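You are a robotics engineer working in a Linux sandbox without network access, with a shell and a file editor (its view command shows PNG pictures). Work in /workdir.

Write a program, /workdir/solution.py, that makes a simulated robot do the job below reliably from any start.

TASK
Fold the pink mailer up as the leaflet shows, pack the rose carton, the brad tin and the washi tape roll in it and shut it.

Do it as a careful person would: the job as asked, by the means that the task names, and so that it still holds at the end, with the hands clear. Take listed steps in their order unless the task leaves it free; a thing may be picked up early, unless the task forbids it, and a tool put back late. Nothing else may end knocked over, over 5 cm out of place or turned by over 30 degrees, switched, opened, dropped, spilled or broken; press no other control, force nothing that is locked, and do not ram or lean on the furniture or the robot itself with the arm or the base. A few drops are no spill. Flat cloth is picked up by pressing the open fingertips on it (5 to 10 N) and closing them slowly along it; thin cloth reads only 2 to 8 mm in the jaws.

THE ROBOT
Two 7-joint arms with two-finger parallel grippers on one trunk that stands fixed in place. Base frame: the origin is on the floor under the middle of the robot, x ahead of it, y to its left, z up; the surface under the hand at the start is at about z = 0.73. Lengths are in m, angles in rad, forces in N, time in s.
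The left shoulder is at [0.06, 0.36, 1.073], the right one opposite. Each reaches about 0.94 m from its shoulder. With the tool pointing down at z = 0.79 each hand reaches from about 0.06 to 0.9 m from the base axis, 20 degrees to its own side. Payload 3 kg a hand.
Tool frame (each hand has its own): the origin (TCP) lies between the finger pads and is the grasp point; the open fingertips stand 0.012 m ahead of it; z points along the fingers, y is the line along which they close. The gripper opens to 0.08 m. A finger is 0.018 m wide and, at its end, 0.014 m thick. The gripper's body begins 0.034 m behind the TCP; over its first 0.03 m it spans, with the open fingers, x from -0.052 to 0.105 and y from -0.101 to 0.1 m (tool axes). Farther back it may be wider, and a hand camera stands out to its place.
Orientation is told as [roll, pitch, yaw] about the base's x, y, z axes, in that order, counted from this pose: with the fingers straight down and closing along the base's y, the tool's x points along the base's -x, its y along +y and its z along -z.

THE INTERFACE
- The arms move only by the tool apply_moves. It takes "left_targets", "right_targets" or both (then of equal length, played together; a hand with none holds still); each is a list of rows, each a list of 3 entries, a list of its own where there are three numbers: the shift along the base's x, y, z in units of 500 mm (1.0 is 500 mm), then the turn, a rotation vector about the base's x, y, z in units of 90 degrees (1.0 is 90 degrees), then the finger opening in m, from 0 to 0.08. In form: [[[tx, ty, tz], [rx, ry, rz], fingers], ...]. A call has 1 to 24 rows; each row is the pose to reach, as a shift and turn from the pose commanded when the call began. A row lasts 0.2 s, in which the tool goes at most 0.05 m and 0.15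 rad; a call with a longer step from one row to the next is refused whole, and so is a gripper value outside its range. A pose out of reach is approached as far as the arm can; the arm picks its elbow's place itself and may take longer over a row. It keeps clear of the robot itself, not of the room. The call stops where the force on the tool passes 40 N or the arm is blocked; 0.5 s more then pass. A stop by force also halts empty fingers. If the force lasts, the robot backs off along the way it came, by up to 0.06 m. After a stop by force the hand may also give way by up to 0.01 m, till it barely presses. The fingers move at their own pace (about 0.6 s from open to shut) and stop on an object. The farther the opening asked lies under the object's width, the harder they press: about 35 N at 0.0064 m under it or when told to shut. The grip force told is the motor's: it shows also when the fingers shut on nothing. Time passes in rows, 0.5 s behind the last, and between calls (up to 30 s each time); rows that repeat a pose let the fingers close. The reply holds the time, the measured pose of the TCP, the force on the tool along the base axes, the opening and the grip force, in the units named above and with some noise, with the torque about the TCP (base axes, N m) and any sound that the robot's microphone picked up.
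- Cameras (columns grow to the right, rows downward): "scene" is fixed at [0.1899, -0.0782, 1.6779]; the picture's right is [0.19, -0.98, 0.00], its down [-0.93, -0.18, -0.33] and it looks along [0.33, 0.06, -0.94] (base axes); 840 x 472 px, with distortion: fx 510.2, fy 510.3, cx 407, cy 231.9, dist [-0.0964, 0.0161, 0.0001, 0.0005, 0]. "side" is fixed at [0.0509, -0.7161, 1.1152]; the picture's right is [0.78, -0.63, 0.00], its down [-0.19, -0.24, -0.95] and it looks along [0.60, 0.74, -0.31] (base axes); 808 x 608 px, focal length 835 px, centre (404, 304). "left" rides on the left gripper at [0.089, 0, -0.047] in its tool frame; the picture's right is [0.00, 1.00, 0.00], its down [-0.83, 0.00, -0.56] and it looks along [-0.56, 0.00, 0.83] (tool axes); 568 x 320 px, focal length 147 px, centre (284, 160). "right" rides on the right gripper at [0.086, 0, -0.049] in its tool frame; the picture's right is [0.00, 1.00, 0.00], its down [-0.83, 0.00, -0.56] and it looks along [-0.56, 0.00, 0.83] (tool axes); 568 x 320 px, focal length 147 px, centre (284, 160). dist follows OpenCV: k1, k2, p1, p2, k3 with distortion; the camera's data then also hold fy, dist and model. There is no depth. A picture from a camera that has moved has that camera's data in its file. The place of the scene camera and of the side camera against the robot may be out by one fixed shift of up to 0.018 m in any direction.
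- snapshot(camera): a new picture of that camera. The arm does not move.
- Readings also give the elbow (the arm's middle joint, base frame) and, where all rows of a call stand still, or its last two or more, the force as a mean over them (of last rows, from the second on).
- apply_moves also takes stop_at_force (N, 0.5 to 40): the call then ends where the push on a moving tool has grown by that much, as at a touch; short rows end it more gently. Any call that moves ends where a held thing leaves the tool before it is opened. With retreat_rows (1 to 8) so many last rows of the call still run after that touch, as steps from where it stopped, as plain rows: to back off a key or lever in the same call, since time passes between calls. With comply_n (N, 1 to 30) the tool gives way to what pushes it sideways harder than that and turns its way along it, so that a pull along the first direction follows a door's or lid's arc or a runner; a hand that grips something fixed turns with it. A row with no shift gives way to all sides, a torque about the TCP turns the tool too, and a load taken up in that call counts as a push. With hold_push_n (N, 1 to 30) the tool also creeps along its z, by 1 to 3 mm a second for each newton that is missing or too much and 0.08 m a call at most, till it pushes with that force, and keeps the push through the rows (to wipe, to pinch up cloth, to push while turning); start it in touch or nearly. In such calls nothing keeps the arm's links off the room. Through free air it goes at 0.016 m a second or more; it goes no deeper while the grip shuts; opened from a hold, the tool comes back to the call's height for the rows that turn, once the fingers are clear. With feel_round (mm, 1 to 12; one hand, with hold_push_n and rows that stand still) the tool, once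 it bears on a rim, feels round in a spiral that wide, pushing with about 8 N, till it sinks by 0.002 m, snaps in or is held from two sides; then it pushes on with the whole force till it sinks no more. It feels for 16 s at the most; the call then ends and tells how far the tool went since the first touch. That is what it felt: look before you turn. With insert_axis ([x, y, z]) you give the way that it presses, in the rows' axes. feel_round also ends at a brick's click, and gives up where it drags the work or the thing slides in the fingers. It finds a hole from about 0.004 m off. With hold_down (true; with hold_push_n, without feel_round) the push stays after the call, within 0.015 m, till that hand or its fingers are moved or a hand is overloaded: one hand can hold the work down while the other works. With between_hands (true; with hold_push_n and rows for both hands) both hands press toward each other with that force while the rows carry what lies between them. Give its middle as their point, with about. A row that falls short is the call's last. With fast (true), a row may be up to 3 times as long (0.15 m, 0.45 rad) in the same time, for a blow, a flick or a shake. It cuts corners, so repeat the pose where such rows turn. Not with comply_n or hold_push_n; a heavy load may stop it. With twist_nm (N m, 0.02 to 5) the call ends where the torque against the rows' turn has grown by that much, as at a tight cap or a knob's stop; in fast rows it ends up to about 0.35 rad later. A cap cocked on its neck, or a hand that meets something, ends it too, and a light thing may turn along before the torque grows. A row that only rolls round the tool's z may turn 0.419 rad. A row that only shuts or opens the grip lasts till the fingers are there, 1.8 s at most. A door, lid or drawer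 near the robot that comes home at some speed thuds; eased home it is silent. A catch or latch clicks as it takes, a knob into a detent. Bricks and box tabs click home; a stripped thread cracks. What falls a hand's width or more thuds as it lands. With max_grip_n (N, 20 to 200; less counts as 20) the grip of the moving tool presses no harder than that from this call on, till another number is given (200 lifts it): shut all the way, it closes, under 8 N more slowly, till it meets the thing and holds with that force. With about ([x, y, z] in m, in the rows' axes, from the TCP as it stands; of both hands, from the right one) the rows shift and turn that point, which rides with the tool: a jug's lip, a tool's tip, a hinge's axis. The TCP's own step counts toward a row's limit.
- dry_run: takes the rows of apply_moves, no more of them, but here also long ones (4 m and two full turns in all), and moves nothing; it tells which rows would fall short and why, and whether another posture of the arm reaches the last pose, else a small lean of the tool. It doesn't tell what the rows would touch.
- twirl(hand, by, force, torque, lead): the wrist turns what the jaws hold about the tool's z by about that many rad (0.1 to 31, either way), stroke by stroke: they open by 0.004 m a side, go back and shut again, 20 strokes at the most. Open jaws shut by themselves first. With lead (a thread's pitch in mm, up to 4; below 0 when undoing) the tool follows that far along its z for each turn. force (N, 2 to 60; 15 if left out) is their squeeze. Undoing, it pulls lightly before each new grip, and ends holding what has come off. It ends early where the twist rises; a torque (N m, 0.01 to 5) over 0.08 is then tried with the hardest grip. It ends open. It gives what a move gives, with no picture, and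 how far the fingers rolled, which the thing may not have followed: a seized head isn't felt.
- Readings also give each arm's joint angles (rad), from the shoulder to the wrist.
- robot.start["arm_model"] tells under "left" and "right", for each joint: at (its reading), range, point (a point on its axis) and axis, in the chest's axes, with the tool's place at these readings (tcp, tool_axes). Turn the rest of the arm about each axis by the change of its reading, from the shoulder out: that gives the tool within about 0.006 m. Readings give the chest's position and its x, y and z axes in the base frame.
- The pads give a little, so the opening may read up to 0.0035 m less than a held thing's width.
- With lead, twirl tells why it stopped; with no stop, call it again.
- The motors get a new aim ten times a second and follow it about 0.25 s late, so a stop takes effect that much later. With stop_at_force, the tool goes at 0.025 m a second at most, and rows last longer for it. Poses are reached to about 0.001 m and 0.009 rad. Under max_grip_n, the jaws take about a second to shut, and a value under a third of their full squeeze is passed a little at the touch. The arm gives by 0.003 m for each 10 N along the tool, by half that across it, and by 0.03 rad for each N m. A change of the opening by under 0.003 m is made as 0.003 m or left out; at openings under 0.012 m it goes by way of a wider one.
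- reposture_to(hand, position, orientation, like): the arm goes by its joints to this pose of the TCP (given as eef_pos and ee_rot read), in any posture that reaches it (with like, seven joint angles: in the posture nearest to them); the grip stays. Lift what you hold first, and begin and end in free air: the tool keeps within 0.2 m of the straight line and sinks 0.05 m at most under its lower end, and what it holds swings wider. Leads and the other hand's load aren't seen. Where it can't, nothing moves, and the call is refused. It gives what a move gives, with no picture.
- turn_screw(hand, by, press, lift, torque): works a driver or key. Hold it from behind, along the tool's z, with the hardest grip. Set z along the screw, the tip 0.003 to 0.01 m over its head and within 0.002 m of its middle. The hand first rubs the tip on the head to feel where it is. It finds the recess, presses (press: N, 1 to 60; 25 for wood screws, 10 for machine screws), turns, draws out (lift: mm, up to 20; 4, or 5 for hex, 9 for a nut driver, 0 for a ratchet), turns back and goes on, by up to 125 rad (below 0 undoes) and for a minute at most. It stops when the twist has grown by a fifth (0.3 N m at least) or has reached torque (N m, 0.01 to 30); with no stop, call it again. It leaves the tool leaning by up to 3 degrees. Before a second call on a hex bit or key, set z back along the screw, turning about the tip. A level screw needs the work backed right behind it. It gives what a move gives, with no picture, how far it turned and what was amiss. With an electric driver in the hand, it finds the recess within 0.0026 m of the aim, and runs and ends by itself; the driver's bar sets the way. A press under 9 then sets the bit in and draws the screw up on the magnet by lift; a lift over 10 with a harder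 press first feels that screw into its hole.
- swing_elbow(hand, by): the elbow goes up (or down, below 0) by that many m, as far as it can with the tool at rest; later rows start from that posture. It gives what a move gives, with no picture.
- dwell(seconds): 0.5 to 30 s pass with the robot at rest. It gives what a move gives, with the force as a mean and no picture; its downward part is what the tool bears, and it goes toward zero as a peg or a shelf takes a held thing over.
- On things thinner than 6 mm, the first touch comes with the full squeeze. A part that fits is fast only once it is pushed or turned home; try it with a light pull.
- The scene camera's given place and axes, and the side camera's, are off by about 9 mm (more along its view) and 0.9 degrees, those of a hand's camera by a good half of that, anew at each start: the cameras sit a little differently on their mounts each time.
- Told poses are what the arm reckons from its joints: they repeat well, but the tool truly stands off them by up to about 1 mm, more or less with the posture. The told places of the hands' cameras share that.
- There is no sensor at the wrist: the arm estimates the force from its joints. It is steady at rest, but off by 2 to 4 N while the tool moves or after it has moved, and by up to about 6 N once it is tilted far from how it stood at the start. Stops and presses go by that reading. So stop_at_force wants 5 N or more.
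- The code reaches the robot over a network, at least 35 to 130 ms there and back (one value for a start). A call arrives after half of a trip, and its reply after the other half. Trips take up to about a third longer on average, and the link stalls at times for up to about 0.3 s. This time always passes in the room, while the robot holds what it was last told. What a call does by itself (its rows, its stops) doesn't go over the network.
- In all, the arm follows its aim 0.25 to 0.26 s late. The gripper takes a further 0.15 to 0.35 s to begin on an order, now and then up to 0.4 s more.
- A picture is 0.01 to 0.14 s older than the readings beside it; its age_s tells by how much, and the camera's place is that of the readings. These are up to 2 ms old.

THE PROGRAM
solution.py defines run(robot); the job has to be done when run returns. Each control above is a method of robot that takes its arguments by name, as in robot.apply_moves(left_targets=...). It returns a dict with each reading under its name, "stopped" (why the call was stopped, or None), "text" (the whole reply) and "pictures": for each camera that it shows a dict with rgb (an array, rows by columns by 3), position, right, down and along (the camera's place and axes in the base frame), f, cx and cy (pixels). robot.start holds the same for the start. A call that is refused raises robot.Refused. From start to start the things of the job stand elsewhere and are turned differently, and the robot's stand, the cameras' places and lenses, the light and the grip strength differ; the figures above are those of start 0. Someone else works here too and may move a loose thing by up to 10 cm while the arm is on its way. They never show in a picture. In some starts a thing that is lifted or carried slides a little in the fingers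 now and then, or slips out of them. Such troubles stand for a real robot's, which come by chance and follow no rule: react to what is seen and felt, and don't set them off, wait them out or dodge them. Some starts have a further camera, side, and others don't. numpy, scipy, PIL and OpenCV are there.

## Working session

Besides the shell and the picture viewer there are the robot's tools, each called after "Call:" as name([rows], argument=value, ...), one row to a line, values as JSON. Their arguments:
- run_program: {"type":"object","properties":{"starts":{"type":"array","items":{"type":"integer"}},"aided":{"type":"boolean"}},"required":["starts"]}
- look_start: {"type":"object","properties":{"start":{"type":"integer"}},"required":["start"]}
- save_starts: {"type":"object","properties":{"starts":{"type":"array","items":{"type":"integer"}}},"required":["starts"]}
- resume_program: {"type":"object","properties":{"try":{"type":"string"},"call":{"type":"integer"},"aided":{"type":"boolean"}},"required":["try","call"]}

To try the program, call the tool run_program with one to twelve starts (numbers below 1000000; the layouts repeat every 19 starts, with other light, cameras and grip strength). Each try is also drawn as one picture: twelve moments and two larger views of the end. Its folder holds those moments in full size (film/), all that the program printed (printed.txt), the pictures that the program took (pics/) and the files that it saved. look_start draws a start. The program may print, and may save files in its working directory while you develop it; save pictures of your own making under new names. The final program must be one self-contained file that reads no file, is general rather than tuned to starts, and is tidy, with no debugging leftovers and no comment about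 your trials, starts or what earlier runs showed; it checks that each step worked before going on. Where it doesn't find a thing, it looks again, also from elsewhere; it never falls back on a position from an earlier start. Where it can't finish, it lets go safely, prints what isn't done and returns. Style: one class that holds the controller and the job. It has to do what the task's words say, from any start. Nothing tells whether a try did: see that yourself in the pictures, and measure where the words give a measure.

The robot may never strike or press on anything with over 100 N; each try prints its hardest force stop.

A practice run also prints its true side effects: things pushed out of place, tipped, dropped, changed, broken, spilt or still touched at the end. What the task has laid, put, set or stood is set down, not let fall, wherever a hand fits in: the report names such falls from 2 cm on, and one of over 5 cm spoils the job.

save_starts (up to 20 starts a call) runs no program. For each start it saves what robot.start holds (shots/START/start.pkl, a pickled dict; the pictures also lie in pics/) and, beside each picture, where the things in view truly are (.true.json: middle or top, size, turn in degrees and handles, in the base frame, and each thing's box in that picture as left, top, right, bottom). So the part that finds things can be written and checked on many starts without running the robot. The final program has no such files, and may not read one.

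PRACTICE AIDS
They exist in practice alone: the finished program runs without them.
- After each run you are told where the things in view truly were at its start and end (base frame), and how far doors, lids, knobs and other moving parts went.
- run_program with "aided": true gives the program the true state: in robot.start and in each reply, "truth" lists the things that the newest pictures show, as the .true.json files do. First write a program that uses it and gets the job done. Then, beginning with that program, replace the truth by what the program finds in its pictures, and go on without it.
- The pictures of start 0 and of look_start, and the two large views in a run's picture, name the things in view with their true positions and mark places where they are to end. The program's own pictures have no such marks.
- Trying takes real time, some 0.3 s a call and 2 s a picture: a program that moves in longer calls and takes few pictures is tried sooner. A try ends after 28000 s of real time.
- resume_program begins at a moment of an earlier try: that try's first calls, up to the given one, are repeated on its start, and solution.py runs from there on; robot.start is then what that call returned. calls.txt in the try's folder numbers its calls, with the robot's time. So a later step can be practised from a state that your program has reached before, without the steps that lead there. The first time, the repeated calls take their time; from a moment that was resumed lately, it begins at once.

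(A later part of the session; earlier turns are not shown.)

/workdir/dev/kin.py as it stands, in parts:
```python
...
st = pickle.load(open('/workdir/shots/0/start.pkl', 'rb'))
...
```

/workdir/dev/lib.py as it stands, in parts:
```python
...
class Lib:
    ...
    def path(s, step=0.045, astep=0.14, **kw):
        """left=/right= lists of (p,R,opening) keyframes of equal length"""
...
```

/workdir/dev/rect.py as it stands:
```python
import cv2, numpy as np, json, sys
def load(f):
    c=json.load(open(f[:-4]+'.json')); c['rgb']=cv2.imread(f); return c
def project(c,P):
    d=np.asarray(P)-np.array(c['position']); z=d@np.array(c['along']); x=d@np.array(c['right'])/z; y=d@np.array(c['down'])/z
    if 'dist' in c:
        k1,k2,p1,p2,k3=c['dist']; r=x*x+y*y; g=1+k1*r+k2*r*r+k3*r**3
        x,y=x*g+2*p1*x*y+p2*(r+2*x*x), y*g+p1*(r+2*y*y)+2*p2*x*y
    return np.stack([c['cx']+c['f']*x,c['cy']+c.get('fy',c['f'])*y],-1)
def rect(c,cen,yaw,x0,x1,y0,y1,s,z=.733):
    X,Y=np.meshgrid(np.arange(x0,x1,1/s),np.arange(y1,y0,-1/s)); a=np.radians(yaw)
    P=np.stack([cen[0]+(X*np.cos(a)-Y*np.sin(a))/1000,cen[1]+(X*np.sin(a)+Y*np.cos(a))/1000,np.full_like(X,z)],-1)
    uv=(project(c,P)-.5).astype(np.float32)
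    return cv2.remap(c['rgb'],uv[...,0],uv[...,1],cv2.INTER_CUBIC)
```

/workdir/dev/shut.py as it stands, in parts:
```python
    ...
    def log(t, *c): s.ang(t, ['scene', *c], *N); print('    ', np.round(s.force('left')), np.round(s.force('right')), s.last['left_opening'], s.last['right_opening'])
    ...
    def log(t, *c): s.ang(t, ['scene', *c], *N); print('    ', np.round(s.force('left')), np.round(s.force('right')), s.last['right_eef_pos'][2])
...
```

```bash
cd /workdir && cut -c1-230 runs/021_start13/printed.txt | tail -n 30; echo; cut -c1-200 runs/047_start13/printed.txt | head -32; cut -c1-200 runs/049_start13/printed.txt; python3 -c "
import pickle; st=pickle.load(open('shots/0/start.pkl','rb')); print(st.keys()); print(st['arm_model']['left']); print(st['text'])"
```

```text
post right [-1.47  0.8   1.42  2.54 -1.16  0.88 -2.41] [-1.47  0.79  1.42  2.53 -1.14  0.88 -2.42] err 0.0005  t=53
post left [-0.64  0.83  1.27  2.35 -1.14  0.59 -0.01] [-0.63  0.8   1.25  2.36 -1.09  0.56 -0.04] err 0.0003  t=55
hold left 6.0 [ 1.4 -4.1 19.5] [ 0.  -0.1  7.9]
12 t=75 {'back wall': 11.7, 'lid': 13.4, 'tuck flap': 4.4, 'front wall': 71.2} [0.475, -0.06, 0.731] -173.0 0
22 t=77 {'back wall': -0.0, 'lid': 7.1, 'tuck flap': 0.6, 'front wall': 71.1} [0.475, -0.06, 0.731] -173.0 0
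rel t=80 {'back wall': -0.0, 'lid': 7.1, 'tuck flap': 0.6, 'front wall': 71.1} [0.475, -0.06, 0.731] -173.0 0
12 t=89 {'back wall': 9.7, 'lid': 21.9, 'tuck flap': 1.7, 'front wall': 71.1} [0.476, -0.06, 0.731] -173.0 0
35 t=92 {'back wall': 36.9, 'lid': 33.2, 'tuck flap': 4.1, 'front wall': 71.1} [0.476, -0.06, 0.731] -173.0 0
65 t=96 {'back wall': 81.2, 'lid': 32.6, 'tuck flap': 3.2, 'front wall': 71.1} [0.476, -0.06, 0.731] -173.0 0
rel t=99 {'back wall': 35.8, 'lid': 32.6, 'tuck flap': 1.5, 'front wall': 71.1} [0.476, -0.06, 0.731] -173.0 0
post right [-0.41  1.02  0.98  1.34 -0.38  1.69 -2.77] [-0.4   1.    0.96  1.34 -0.37  1.68 -2.78] err 0.0003  t=103
pinched t=109.3 l p=[ 0.4477 -0.0411  0.7482] err=[ 0.3 -0.6  7.9] aerr=0.2 F=[ 1.1  2.5 18.3] o=0.0797
pinched t=109.3 r p=[ 0.5855 -0.1614  0.8243] err=[-0.8  1.1 -0.3] aerr=0.6 F=[-1.   0.4 -1. ] o=0.0029
pinch t=109 {'back wall': 41.5, 'lid': 28.4, 'tuck flap': 1.3, 'front wall': 71.1} [0.476, -0.061, 0.731] -173.0 0
70 t=112 {'back wall': 67.1, 'lid': 11.4, 'tuck flap': 1.3, 'front wall': 71.1} [0.476, -0.061, 0.733] -173.0 2
 t=111.8 l p=[ 0.448  -0.0409  0.7491] err=[ 0.6 -0.4  8.8] aerr=0.2 F=[ 2.2  2.  19.9] o=0.0797
 t=111.8 r p=[ 0.5819 -0.1291  0.8457] err=[-0.2 -0.7 -0.1] aerr=0.4 F=[ 2.2 -2.3 -4.3] o=0.0029
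110 t=115 {'back wall': 100.8, 'lid': -14.4, 'tuck flap': 1.3, 'front wall': 71.1} [0.476, -0.06, 0.732] -172.0 1
 t=114.9 l p=[ 0.4482 -0.0402  0.7486] err=[0.8 0.3 8.3] aerr=0.8 F=[ 0.9  4.3 18.1] o=0.0797
 t=114.9 r p=[ 0.5786 -0.0903  0.8466] err=[ 1.5 -2.6  0.1] aerr=1.0 F=[ 4.5 -6.1 -3.3] o=0.0029
143 t=118 {'back wall': 132.7, 'lid': -47.5, 'tuck flap': 1.3, 'front wall': 71.1} [0.477, -0.059, 0.731] -172.0 0
 t=117.5 l p=[ 0.4483 -0.0401  0.7483] err=[0.9 0.4 8. ] aerr=0.8 F=[ 1.7  5.  17.8] o=0.0797
 t=117.5 r p=[ 0.5755 -0.0659  0.8324] err=[ 1.1 -0.7  4. ] aerr=0.8 F=[ 0.6 -6.1  4.2] o=0.0029
rel t=124 {'back wall': 62.4, 'lid': -17.3, 'tuck flap': 1.3, 'front wall': 71.1} [0.476, -0.061, 0.731] -173.0 0

post left [-0.74  0.98  0.99  2.02  0.61  0.8  -1.64] [-0.74  0.99  0.99  2.02  0.59  0.8  -1.63] err 0.0002  t=501
held t=507 {'lid': -15.3, 'tuck flap': 1.2, 'left lid wing': -0.8, 'right lid wing': -0.0} [0.493, -0.063, 0.731] -89.0 0
     [ 0.  1. -1.] [-0.  1.  1.] 0.0029 0.03
post right [-0.52  0.83  1.23  1.72 -0.62  1.39 -0.7 ] [-0.5   0.79  1.2   1.72 -0.58  1.37 -0.72] err 0.0005  t=510
tuck creased t=521 {'lid': -28.2, 'tuck flap': 38.3, 'left lid wing': -0.4, 'right lid wing': -0.0} [0.492, -0.062, 0.731] -89.0 0
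     [-1.  3.  2.] [-0.  1. -1.] 0.0029 0.0247
post right [-0.96  1.    0.97  1.99  0.42  1.02 -1.56] [-0.96  1.    0.97  1.99  0.42  1.02 -1.56] err 0.0004  t=525
wing creased t=538 {'lid': -35.2, 'tuck flap': 38.2, 'left lid wing': -0.6, 'right lid wing': 33.9} [0.493, -0.062, 0.732] -89.0 0
     [ 1.  2. -1.] [ 1.  2. -0.] 0.0029 0.0247
wing 94 t=543 {'lid': -34.9, 'tuck flap': 38.2, 'left lid wing': -0.3, 'right lid wing': 92.3} [0.492, -0.061, 0.732] -90.0 0
     [ 1.  5. -1.] [ 1. -2. -1.] 0.0029 0.0458
wing flat t=547 {'lid': -35.2, 'tuck flap': 38.2, 'left lid wing': 0.7, 'right lid wing': 172.0} [0.491, -0.061, 0.732] -90.0 1
     [ 1.  4. -2.] [ 1. -0. -0.] 0.0029 0.006
wing creased t=555 {'lid': -35.0, 'tuck flap': 38.2, 'left lid wing': 34.3, 'right lid wing': 172.0} [0.492, -0.059, 0.733] -92.0 1
     [ 2.  2. -1.] [ 2.  0. -1.] 0.0247 0.0058
wing 94 t=560 {'lid': -34.9, 'tuck flap': 38.2, 'left lid wing': 99.5, 'right lid wing': 172.0} [0.493, -0.058, 0.732] -92.0 0
     [ 2.  4. -1.] [ 0. -2.  0.] 0.0458 0.0058
wing flat t=564 {'lid': -35.4, 'tuck flap': 38.2, 'left lid wing': 172.0, 'right lid wing': 172.0} [0.492, -0.06, 0.732] -91.0 0
     [ 2.  4. -2.] [-1. -2. -1.] 0.0065 0.006
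rest t=566 {'lid': -32.1, 'tuck flap': 38.1, 'left lid wing': 92.1, 'right lid wing': 103.6} [0.492, -0.06, 0.731] -92.0 0
     [ 2.  0. -2.] [ 1. -1. -1.] 0.0557 0.0559
post right [ 0.04  1.16  0.87  0.81 -0.27  2.04 -0.81] [ 0.03  1.15  0.87  0.82 -0.26  2.04 -0.81] err 0.0002  t=572
over t=573 {'lid': -32.1, 'tuck flap': 38.1, 'left lid wing': 92.1, 'right lid wing': 103.6} [0.492, -0.06, 0.731] -92.0 0
     [-2.  0. -3.] [ 2. -0. -0.] 0.9604
post left [-0.81  0.83  1.01  2.41  1.29  0.72  0.34] [-0.82  0.83  1.02  2.41  1.28  0.71  0.35] err 0.0006  t=576
pin 4 t=584 {'lid': -32.1, 'tuck flap': 38.1, 'left lid wing': 91.9, 'right lid wing': 103.5} [0.492, -0.06, 0.731] -92.0 0
     [-0.  2. 14.] [ 1. -1. -1.] 0.9606
on t=586 {'lid': -32.1, 'tuck flap': 38.1, 'left lid wing': 91.9, 'right lid wing': 103.5} [0.492, -0.06, 0.731] -92.0 0
     [ 0.  3. 14.] [ 1. -2. -1.] 0.8951
46 t=590 {'lid': 45.0, 'tuck flap': 30.5, 'left lid wing': 93.0, 'right lid wing': 103.4} [0.492, -0.059, 0.731] -92.0 0
     [ 2.  1. 11.] [-6. -5. 17.] 0.8635
   STOP stopped in row 8 (right hand): the held thing left the tool; the commanded pose is now the measured one
post right [-0.49  1.05  0.95  1.43 -0.5   1.71 -0.99] [-0.47  1.02  0.91  1.43 -0.46  1.69 -1.02] err 0.0004  t=573
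over t=574 {'lid': -32.1, 'tuck flap': 38.1, 'left lid wing': 92.1, 'right lid wing': 103.6} [0.492, -0.06, 0.731] -92.0 0
     [ 0.  2. -1.] [-1.  0.  0.] 0.865
post left [-0.81  0.83  1.01  2.41  1.29  0.72  0.34] [-0.82  0.84  1.02  2.41  1.28  0.71  0.36] err 0.0005  t=577
pin 3 t=584 {'lid': -32.1, 'tuck flap': 38.1, 'left lid wing': 91.9, 'right lid wing': 103.5} [0.492, -0.06, 0.731] -92.0 0
     [-0.  1. 12.] [ 0. -1. -2.] 0.8652
on t=587 {'lid': -32.1, 'tuck flap': 38.1, 'left lid wing': 91.9, 'right lid wing': 103.5} [0.492, -0.06, 0.731] -92.0 0
     [-0.  2. 12.] [ 2. -1. -1.] 0.8592
46 t=591 {'lid': 43.8, 'tuck flap': 38.1, 'left lid wing': 93.6, 'right lid wing': 103.4} [0.492, -0.059, 0.731] -92.0 0
     [-1. -0. 11.] [ 2. -3.  0.] 0.8447
over t=594 {'lid': 43.2, 'tuck flap': 41.7, 'left lid wing': 91.9, 'right lid wing': 103.3} [0.489, -0.06, 0.731] -94.0 0
     [-2.  1. 11.] [1. 0. 1.] 0.8571
e75 t=597 {'lid': 51.0, 'tuck flap': 72.4, 'left lid wing': 92.3, 'right lid wing': 103.3} [0.49, -0.06, 0.731] -94.0 0
     [-1.  1. 11.] [-4. -3.  4.] 0.8441
e108 t=599 {'lid': 56.4, 'tuck flap': 103.9, 'left lid wing': 93.7, 'right lid wing': 103.3} [0.491, -0.06, 0.731] -93.0 0
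     [-0.  0. 10.] [-4. -1.  5.] 0.8338
70 t=601 {'lid': 70.2, 'tuck flap': 106.1, 'left lid wing': 102.6, 'right lid wing': 103.3} [0.491, -0.06, 0.731] -93.0 0
     [-0.  0. 11.] [-3.  1.  6.] 0.8104
open t=604 {'lid': 73.6, 'tuck flap': 100.7, 'left lid wing': 101.9, 'right lid wing': 103.3} [0.49, -0.06, 0.731] -93.0 0
     [-2.  2. 12.] [1. 0. 2.] 0.8207
unpinned t=606 {'lid': 74.0, 'tuck flap': 100.5, 'left lid wing': 91.9, 'right lid wing': 103.3} [0.49, -0.06, 0.731] -93.0 0
     [ 2.  0. -1.] [-0. -1.  2.] 0.8202
84 t=608 {'lid': 84.6, 'tuck flap': 94.3, 'left lid wing': 91.9, 'right lid wing': 103.3} [0.495, -0.059, 0.732] -90.0 0
     [ 0.  1. -1.] [1. 1. 1.] 0.8065
-4 [-0. -2.  1.] t=609 {'lid': 87.2, 'tuck flap': 92.1, 'left lid wing': 91.9, 'right lid wing': 103.3} [0.494, -0.059, 0.732] -91.0 0
-2 [-2. -0.  0.] t=610 {'lid': 88.8, 'tuck flap': 90.6, 'left lid wing': 91.9, 'right lid wing': 103.3} [0.495, -0.059, 0.732] -90.0 0
0 [-1.  1. -0.] t=611 {'lid': 90.0, 'tuck flap': 89.5, 'left lid wing': 91.9, 'right lid wing': 103.3} [0.495, -0.059, 0.732] -90.0 0
2 [-2. -1.  2.] t=612 {'lid': 91.4, 'tuck flap': 88.0, 'left lid wing': 91.9, 'right lid wing': 103.3} [0.495, -0.059, 0.732] -90.0 0
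4 [-4. -1.  6.] t=613 {'lid': 91.5, 'tuck flap': 88.0, 'left lid wing': 91.9, 'right lid wing': 103.3} [0.495, -0.059, 0.731] -90.0 0
6 [-5. -2. 10.] t=614 {'lid': 91.5, 'tuck flap': 88.0, 'left lid wing': 91.9, 'right lid wing': 103.3} [0.495, -0.059, 0.731] -90.0 0
8 [-5. -4. 15.] t=615 {'lid': 91.5, 'tuck flap': 88.0, 'left lid wing': 91.9, 'right lid wing': 103.3} [0.495, -0.059, 0.731] -90.0 0
10 [-6. -6. 20.] t=616 {'lid': 91.5, 'tuck flap': 88.0, 'left lid wing': 91.9, 'right lid wing': 103.3} [0.495, -0.059, 0.731] -91.0 0
pressed t=616 {'lid': 91.5, 'tuck flap': 88.0, 'left lid wing': 91.9, 'right lid wing': 103.3} [0.495, -0.059, 0.731] -91.0 0
     [ 0.  2. -1.] [-5. -4. 21.] 0.7953
end t=620 {'lid': 91.5, 'tuck flap': 88.0, 'left lid wing': 91.9, 'right lid wing': 103.3} [0.495, -0.059, 0.732] -91.0 0
     [-1.  0. -2.] [-1.  0.  0.] 0.9182
later t=641 {'lid': 91.5, 'tuck flap': 88.0, 'left lid wing': 91.9, 'right lid wing': 103.3} [0.495, -0.059, 0.732] -91.0 0
     [-1.  0. -2.] [-1. -1.  1.] 0.9183
dict_keys(['stopped', 'text', 'clock', 'left_eef_pos', 'left_ee_rot', 'left_ft_force', 'left_ft_torque', 'left_opening', 'left_grasp_force', 'left_joint angles', 'left_elbow', 'right_eef_pos', 'right_ee_rot', 'right_ft_force', 'right_ft_torque', 'right_opening', 'right_grasp_force', 'right_joint angles', 'right_elbow', 'chest position', 'chest axes', 'pictures', 'arm_model'])
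{'at': [0.18186, -0.20665, 0.11292, 2.35951, 0.02793, 0.98855, 0.27873], 'range': [[-2.86234, 2.86234], [-1.72788, 1.72788], [-2.86234, 2.86234], [0.10472, 3.03687], [-2.86234, 2.86234], [-0.57596, 3.12414], [-3.64774, 2.07694]], 'point': [[0.06, 0.36, 0.0], [0.06, 0.36, 0.0], [-0.0038, 0.3717, 0.3093], [0.0734, 0.3481, 0.3261], [0.4248, 0.2457, 0.1835], [0.4248, 0.2457, 0.1835], [0.5093, 0.2217, 0.0764]], 'axis': [[0.0, 0.0, -1.0], [0.1809, 0.9835, 0.0], [0.2019, -0.0371, -0.9787], [0.2883, 0.9573, 0.0231], [-0.8029, 0.2285, 0.5506], [0.2736, 0.9618, -0.0001], [0.001, -0.0002, 1.0]], 'slides': [False, False, False, False, False, False, False], 'tcp': [0.5092, 0.2217, -0.0236], 'tool_axes': [[-1.0, -0.0015, 0.001], [-0.0015, 1.0, 0.0002], [-0.001, 0.0002, -1.0]]}
clock: 0.0
left_eef_pos: [0.5092, 0.2218, 1.0493]
left_ee_rot: [0.0, 0.002, 0.002]
left_ft_force: [0.0, 0.0, 0.0]
left_ft_torque: [0.0, 0.0, 0.0]
left_opening: 0.08
left_grasp_force: 0.1
left_joint angles: [0.182, -0.206, 0.113, 2.36, 0.028, 0.988, 0.279]
left_elbow: [0.0731, 0.3479, 1.3989]
right_eef_pos: [0.5713, -0.3187, 1.0674]
right_ee_rot: [0.002, -0.002, -0.002]
right_ft_force: [0.0, 0.0, 0.0]
right_ft_torque: [0.0, 0.0, 0.0]
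right_opening: 0.08
right_grasp_force: 0.1
right_joint angles: [0.024, -0.098, 0.054, 2.194, 0.009, 1.044, 0.077]
right_elbow: [0.1111, -0.3541, 1.3961]
chest position: [0.0, 0.0, 1.0731]
chest axes: [[1.0, 0.0, 0.0], [0.0, 1.0, 0.0], [0.0, 0.0, 1.0]]
```

```bash
cd /workdir && cat > /tmp/c.py <<'E'
import sys; sys.path.insert(0,'dev')
import json,glob,cv2,numpy as np,pickle
from rect import *
np.set_printoptions(precision=2,suppress=True,linewidth=200)
def lg(c): c=np.log(c+8.); return np.array([c[0]-c[1], c[2]-c[1]])
for i in range(19):
    st=pickle.load(open(f'shots/{i}/start.pkl','rb')); T={}
    for f in glob.glob(f'shots/{i}/pics/*.true.json'):
        d=json.load(open(f))
        for t in (d['things'] if isinstance(d,dict) else d): T[t['name']]=t
    m=T['pink mailer']; row=''
    for cam in ('scene','left','right'):
        p=st['pictures'][cam]; im=rect(p,m['centre'],m['yaw'],-260,260,-130,300,.25).reshape(-1,3).astype(float); im=im[im.sum(1)>30]
        if len(im)<2000: row+=' | -'; continue
        L=np.log(im+8); a=L[:,0]-L[:,1]; b=L[:,2]-L[:,1]
        pk=(a>.2)&(b>-.03); tb=(a<.08)&(a>-.2)&(np.abs(b)<.15)
        row+=' | %s %s %s %s'%(np.median(im[pk],0).astype(int) if pk.sum()>50 else '',lg(np.median(im[pk],0)) if pk.sum()>50 else '', np.median(im[tb],0).astype(int),lg(np.median(im[tb],0)))
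    print(i,row)
E
python3 /tmp/c.py 2>&1 | grep -v Warn; python3 - <<'E'
import cv2,numpy as np,glob
f=['shots/0/pics/000_right.png','shots/10/pics/000_right.png','shots/12/pics/000_left.png','runs/033_start13/pics/304_left.png','runs/033_start13/pics/307_right.png','runs/047_start13/pics/524_left.png']
out=[]
for x in f:
    im=cv2.imread('/workdir/'+x)[...,::-1].astype(np.float32); L=np.log(cv2.GaussianBlur(im,(0,0),.7)+8); a=L[...,0]-L[...,1]; b=L[...,2]-L[...,1]
    p=np.minimum(a, a+2.5*(b-.1*a)) ; out.append(np.clip(p/.4,0,1)*255)
cv2.imwrite('/workdir/v/m.png',np.vstack([np.hstack(out[k:k+3]) for k in range(0,6,3)]))
E
```

```text
0  | [232 169 165] [ 0.3  -0.02] [181 179 166] [ 0.01 -0.07] | [231 165 165] [0.32 0.  ] [181 177 167] [ 0.02 -0.06] | [205 151 153] [0.29 0.01] [155 160 155] [-0.03 -0.03]
1  | [218 145 141] [ 0.39 -0.03] [157 148 137] [ 0.06 -0.07] | [237 167 165] [ 0.34 -0.01] [175 172 162] [ 0.02 -0.06] | [205 144 141] [ 0.34 -0.02] [151 148 138] [ 0.02 -0.07]
2  | [223 161 158] [ 0.31 -0.02] [165 167 157] [-0.01 -0.06] | [228 166 164] [ 0.3  -0.01] [167 170 159] [-0.02 -0.06] | [194 133 129] [ 0.36 -0.03] [136 132 120] [ 0.03 -0.09]
3  | [226 167 166] [ 0.29 -0.01] [170 168 159] [ 0.01 -0.05] | [240 178 176] [ 0.29 -0.01] [188 184 174] [ 0.02 -0.05] | [200 146 148] [0.3  0.01] [149 150 145] [-0.01 -0.03]
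4  | [223 163 164] [0.3  0.01] [173 175 167] [-0.01 -0.04] | [242 175 173] [ 0.31 -0.01] [187 185 175] [ 0.01 -0.05] | [174 121 120] [ 0.34 -0.01] [131 129 122] [ 0.01 -0.05]
5  | [253 184 182] [ 0.31 -0.01] [195 187 177] [ 0.04 -0.05] | [254 189 184] [ 0.29 -0.03] [210 195 181] [ 0.07 -0.07] | [207 143 146] [0.35 0.02] [158 152 147] [ 0.04 -0.03]
6  | [194 132 132] [0.37 0.  ] [151 146 139] [ 0.03 -0.05] | [218 150 150] [0.36 0.  ] [162 156 149] [ 0.04 -0.04] | [179 124 122] [ 0.35 -0.02] [128 124 115] [ 0.03 -0.07]
7  | [227 174 177] [0.26 0.02] [178 181 175] [-0.02 -0.03] | [253 197 196] [ 0.24 -0.  ] [208 205 193] [ 0.01 -0.06] | [235 171 171] [0.31 0.  ] [175 177 168] [-0.01 -0.05]
8  | [210 152 150] [ 0.31 -0.02] [157 158 147] [-0.01 -0.07] | [252 177 172] [ 0.34 -0.03] [187 184 168] [ 0.02 -0.09] | [220 153 149] [ 0.35 -0.03] [159 155 143] [ 0.02 -0.08]
9  | [227 159 156] [ 0.34 -0.02] [171 166 155] [ 0.03 -0.07] | [250 178 176] [ 0.33 -0.01] [190 186 174] [ 0.02 -0.06] | [197 136 133] [ 0.35 -0.02] [145 142 129] [ 0.02 -0.09]
10  | [166 118 124] [0.32 0.05] [139 141 141] [-0.01  0.  ] | [178 124 127] [0.34 0.02] [143 140 135] [ 0.02 -0.03] | [170 116 118] [0.36 0.02] [133 130 125] [ 0.02 -0.04]
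11  | [225 173 173] [0.25 0.  ] [186 180 171] [ 0.03 -0.05] | [240 184 184] [0.26 0.  ] [197 192 182] [ 0.02 -0.05] | [244 169 172] [0.35 0.02] [189 180 172] [ 0.05 -0.04]
12  | [243 169 165] [ 0.35 -0.02] [198 192 178] [ 0.03 -0.07] | [238 165 162] [ 0.35 -0.02] [198 191 180] [ 0.03 -0.06] | [200 140 140] [0.34 0.  ] [157 155 147] [ 0.01 -0.05]
13  | [214 151 148] [ 0.33 -0.02] [173 167 154] [ 0.03 -0.08] | [223 159 157] [ 0.32 -0.01] [164 161 151] [ 0.02 -0.06] | [234 165 163] [ 0.34 -0.01] [177 173 163] [ 0.02 -0.06]
14  | [182 129 129] [0.33 0.  ] [142 143 135] [-0.01 -0.05] |   [164 155 139] [ 0.05 -0.1 ] | [189 126 124] [ 0.39 -0.02] [137 132 123] [ 0.04 -0.07]
15  | [208 149 156] [0.32 0.04] [147 147 147] [0. 0.] | [190 133 135] [0.34 0.01] [138 135 130] [ 0.02 -0.04] | [186 130 136] [0.34 0.04] [135 134 132] [ 0.01 -0.01]
16  | [218 157 163] [0.31 0.04] [165 165 163] [ 0.   -0.01] | [228 171 174] [0.28 0.02] [180 186 180] [-0.03 -0.03] | [216 159 168] [0.29 0.05] [164 168 170] [-0.02  0.01]
17  | [242 174 170] [ 0.32 -0.02] [202 198 183] [ 0.02 -0.08] | [245 177 173] [ 0.31 -0.02] [214 209 196] [ 0.02 -0.06] | [230 166 163] [ 0.31 -0.02] [184 185 174] [-0.01 -0.06]
18  | [254 188 187] [ 0.29 -0.01] [196 194 183] [ 0.01 -0.06] | [211 151 150] [ 0.32 -0.01] [157 152 144] [ 0.03 -0.05] | [204 147 148] [0.31 0.01] [147 148 141] [-0.01 -0.05][ WARN:0@0.091] global loadsave.cpp:1063 imwrite_ Unsupported depth image for selected encoder is fallbacked to CV_8U.
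```

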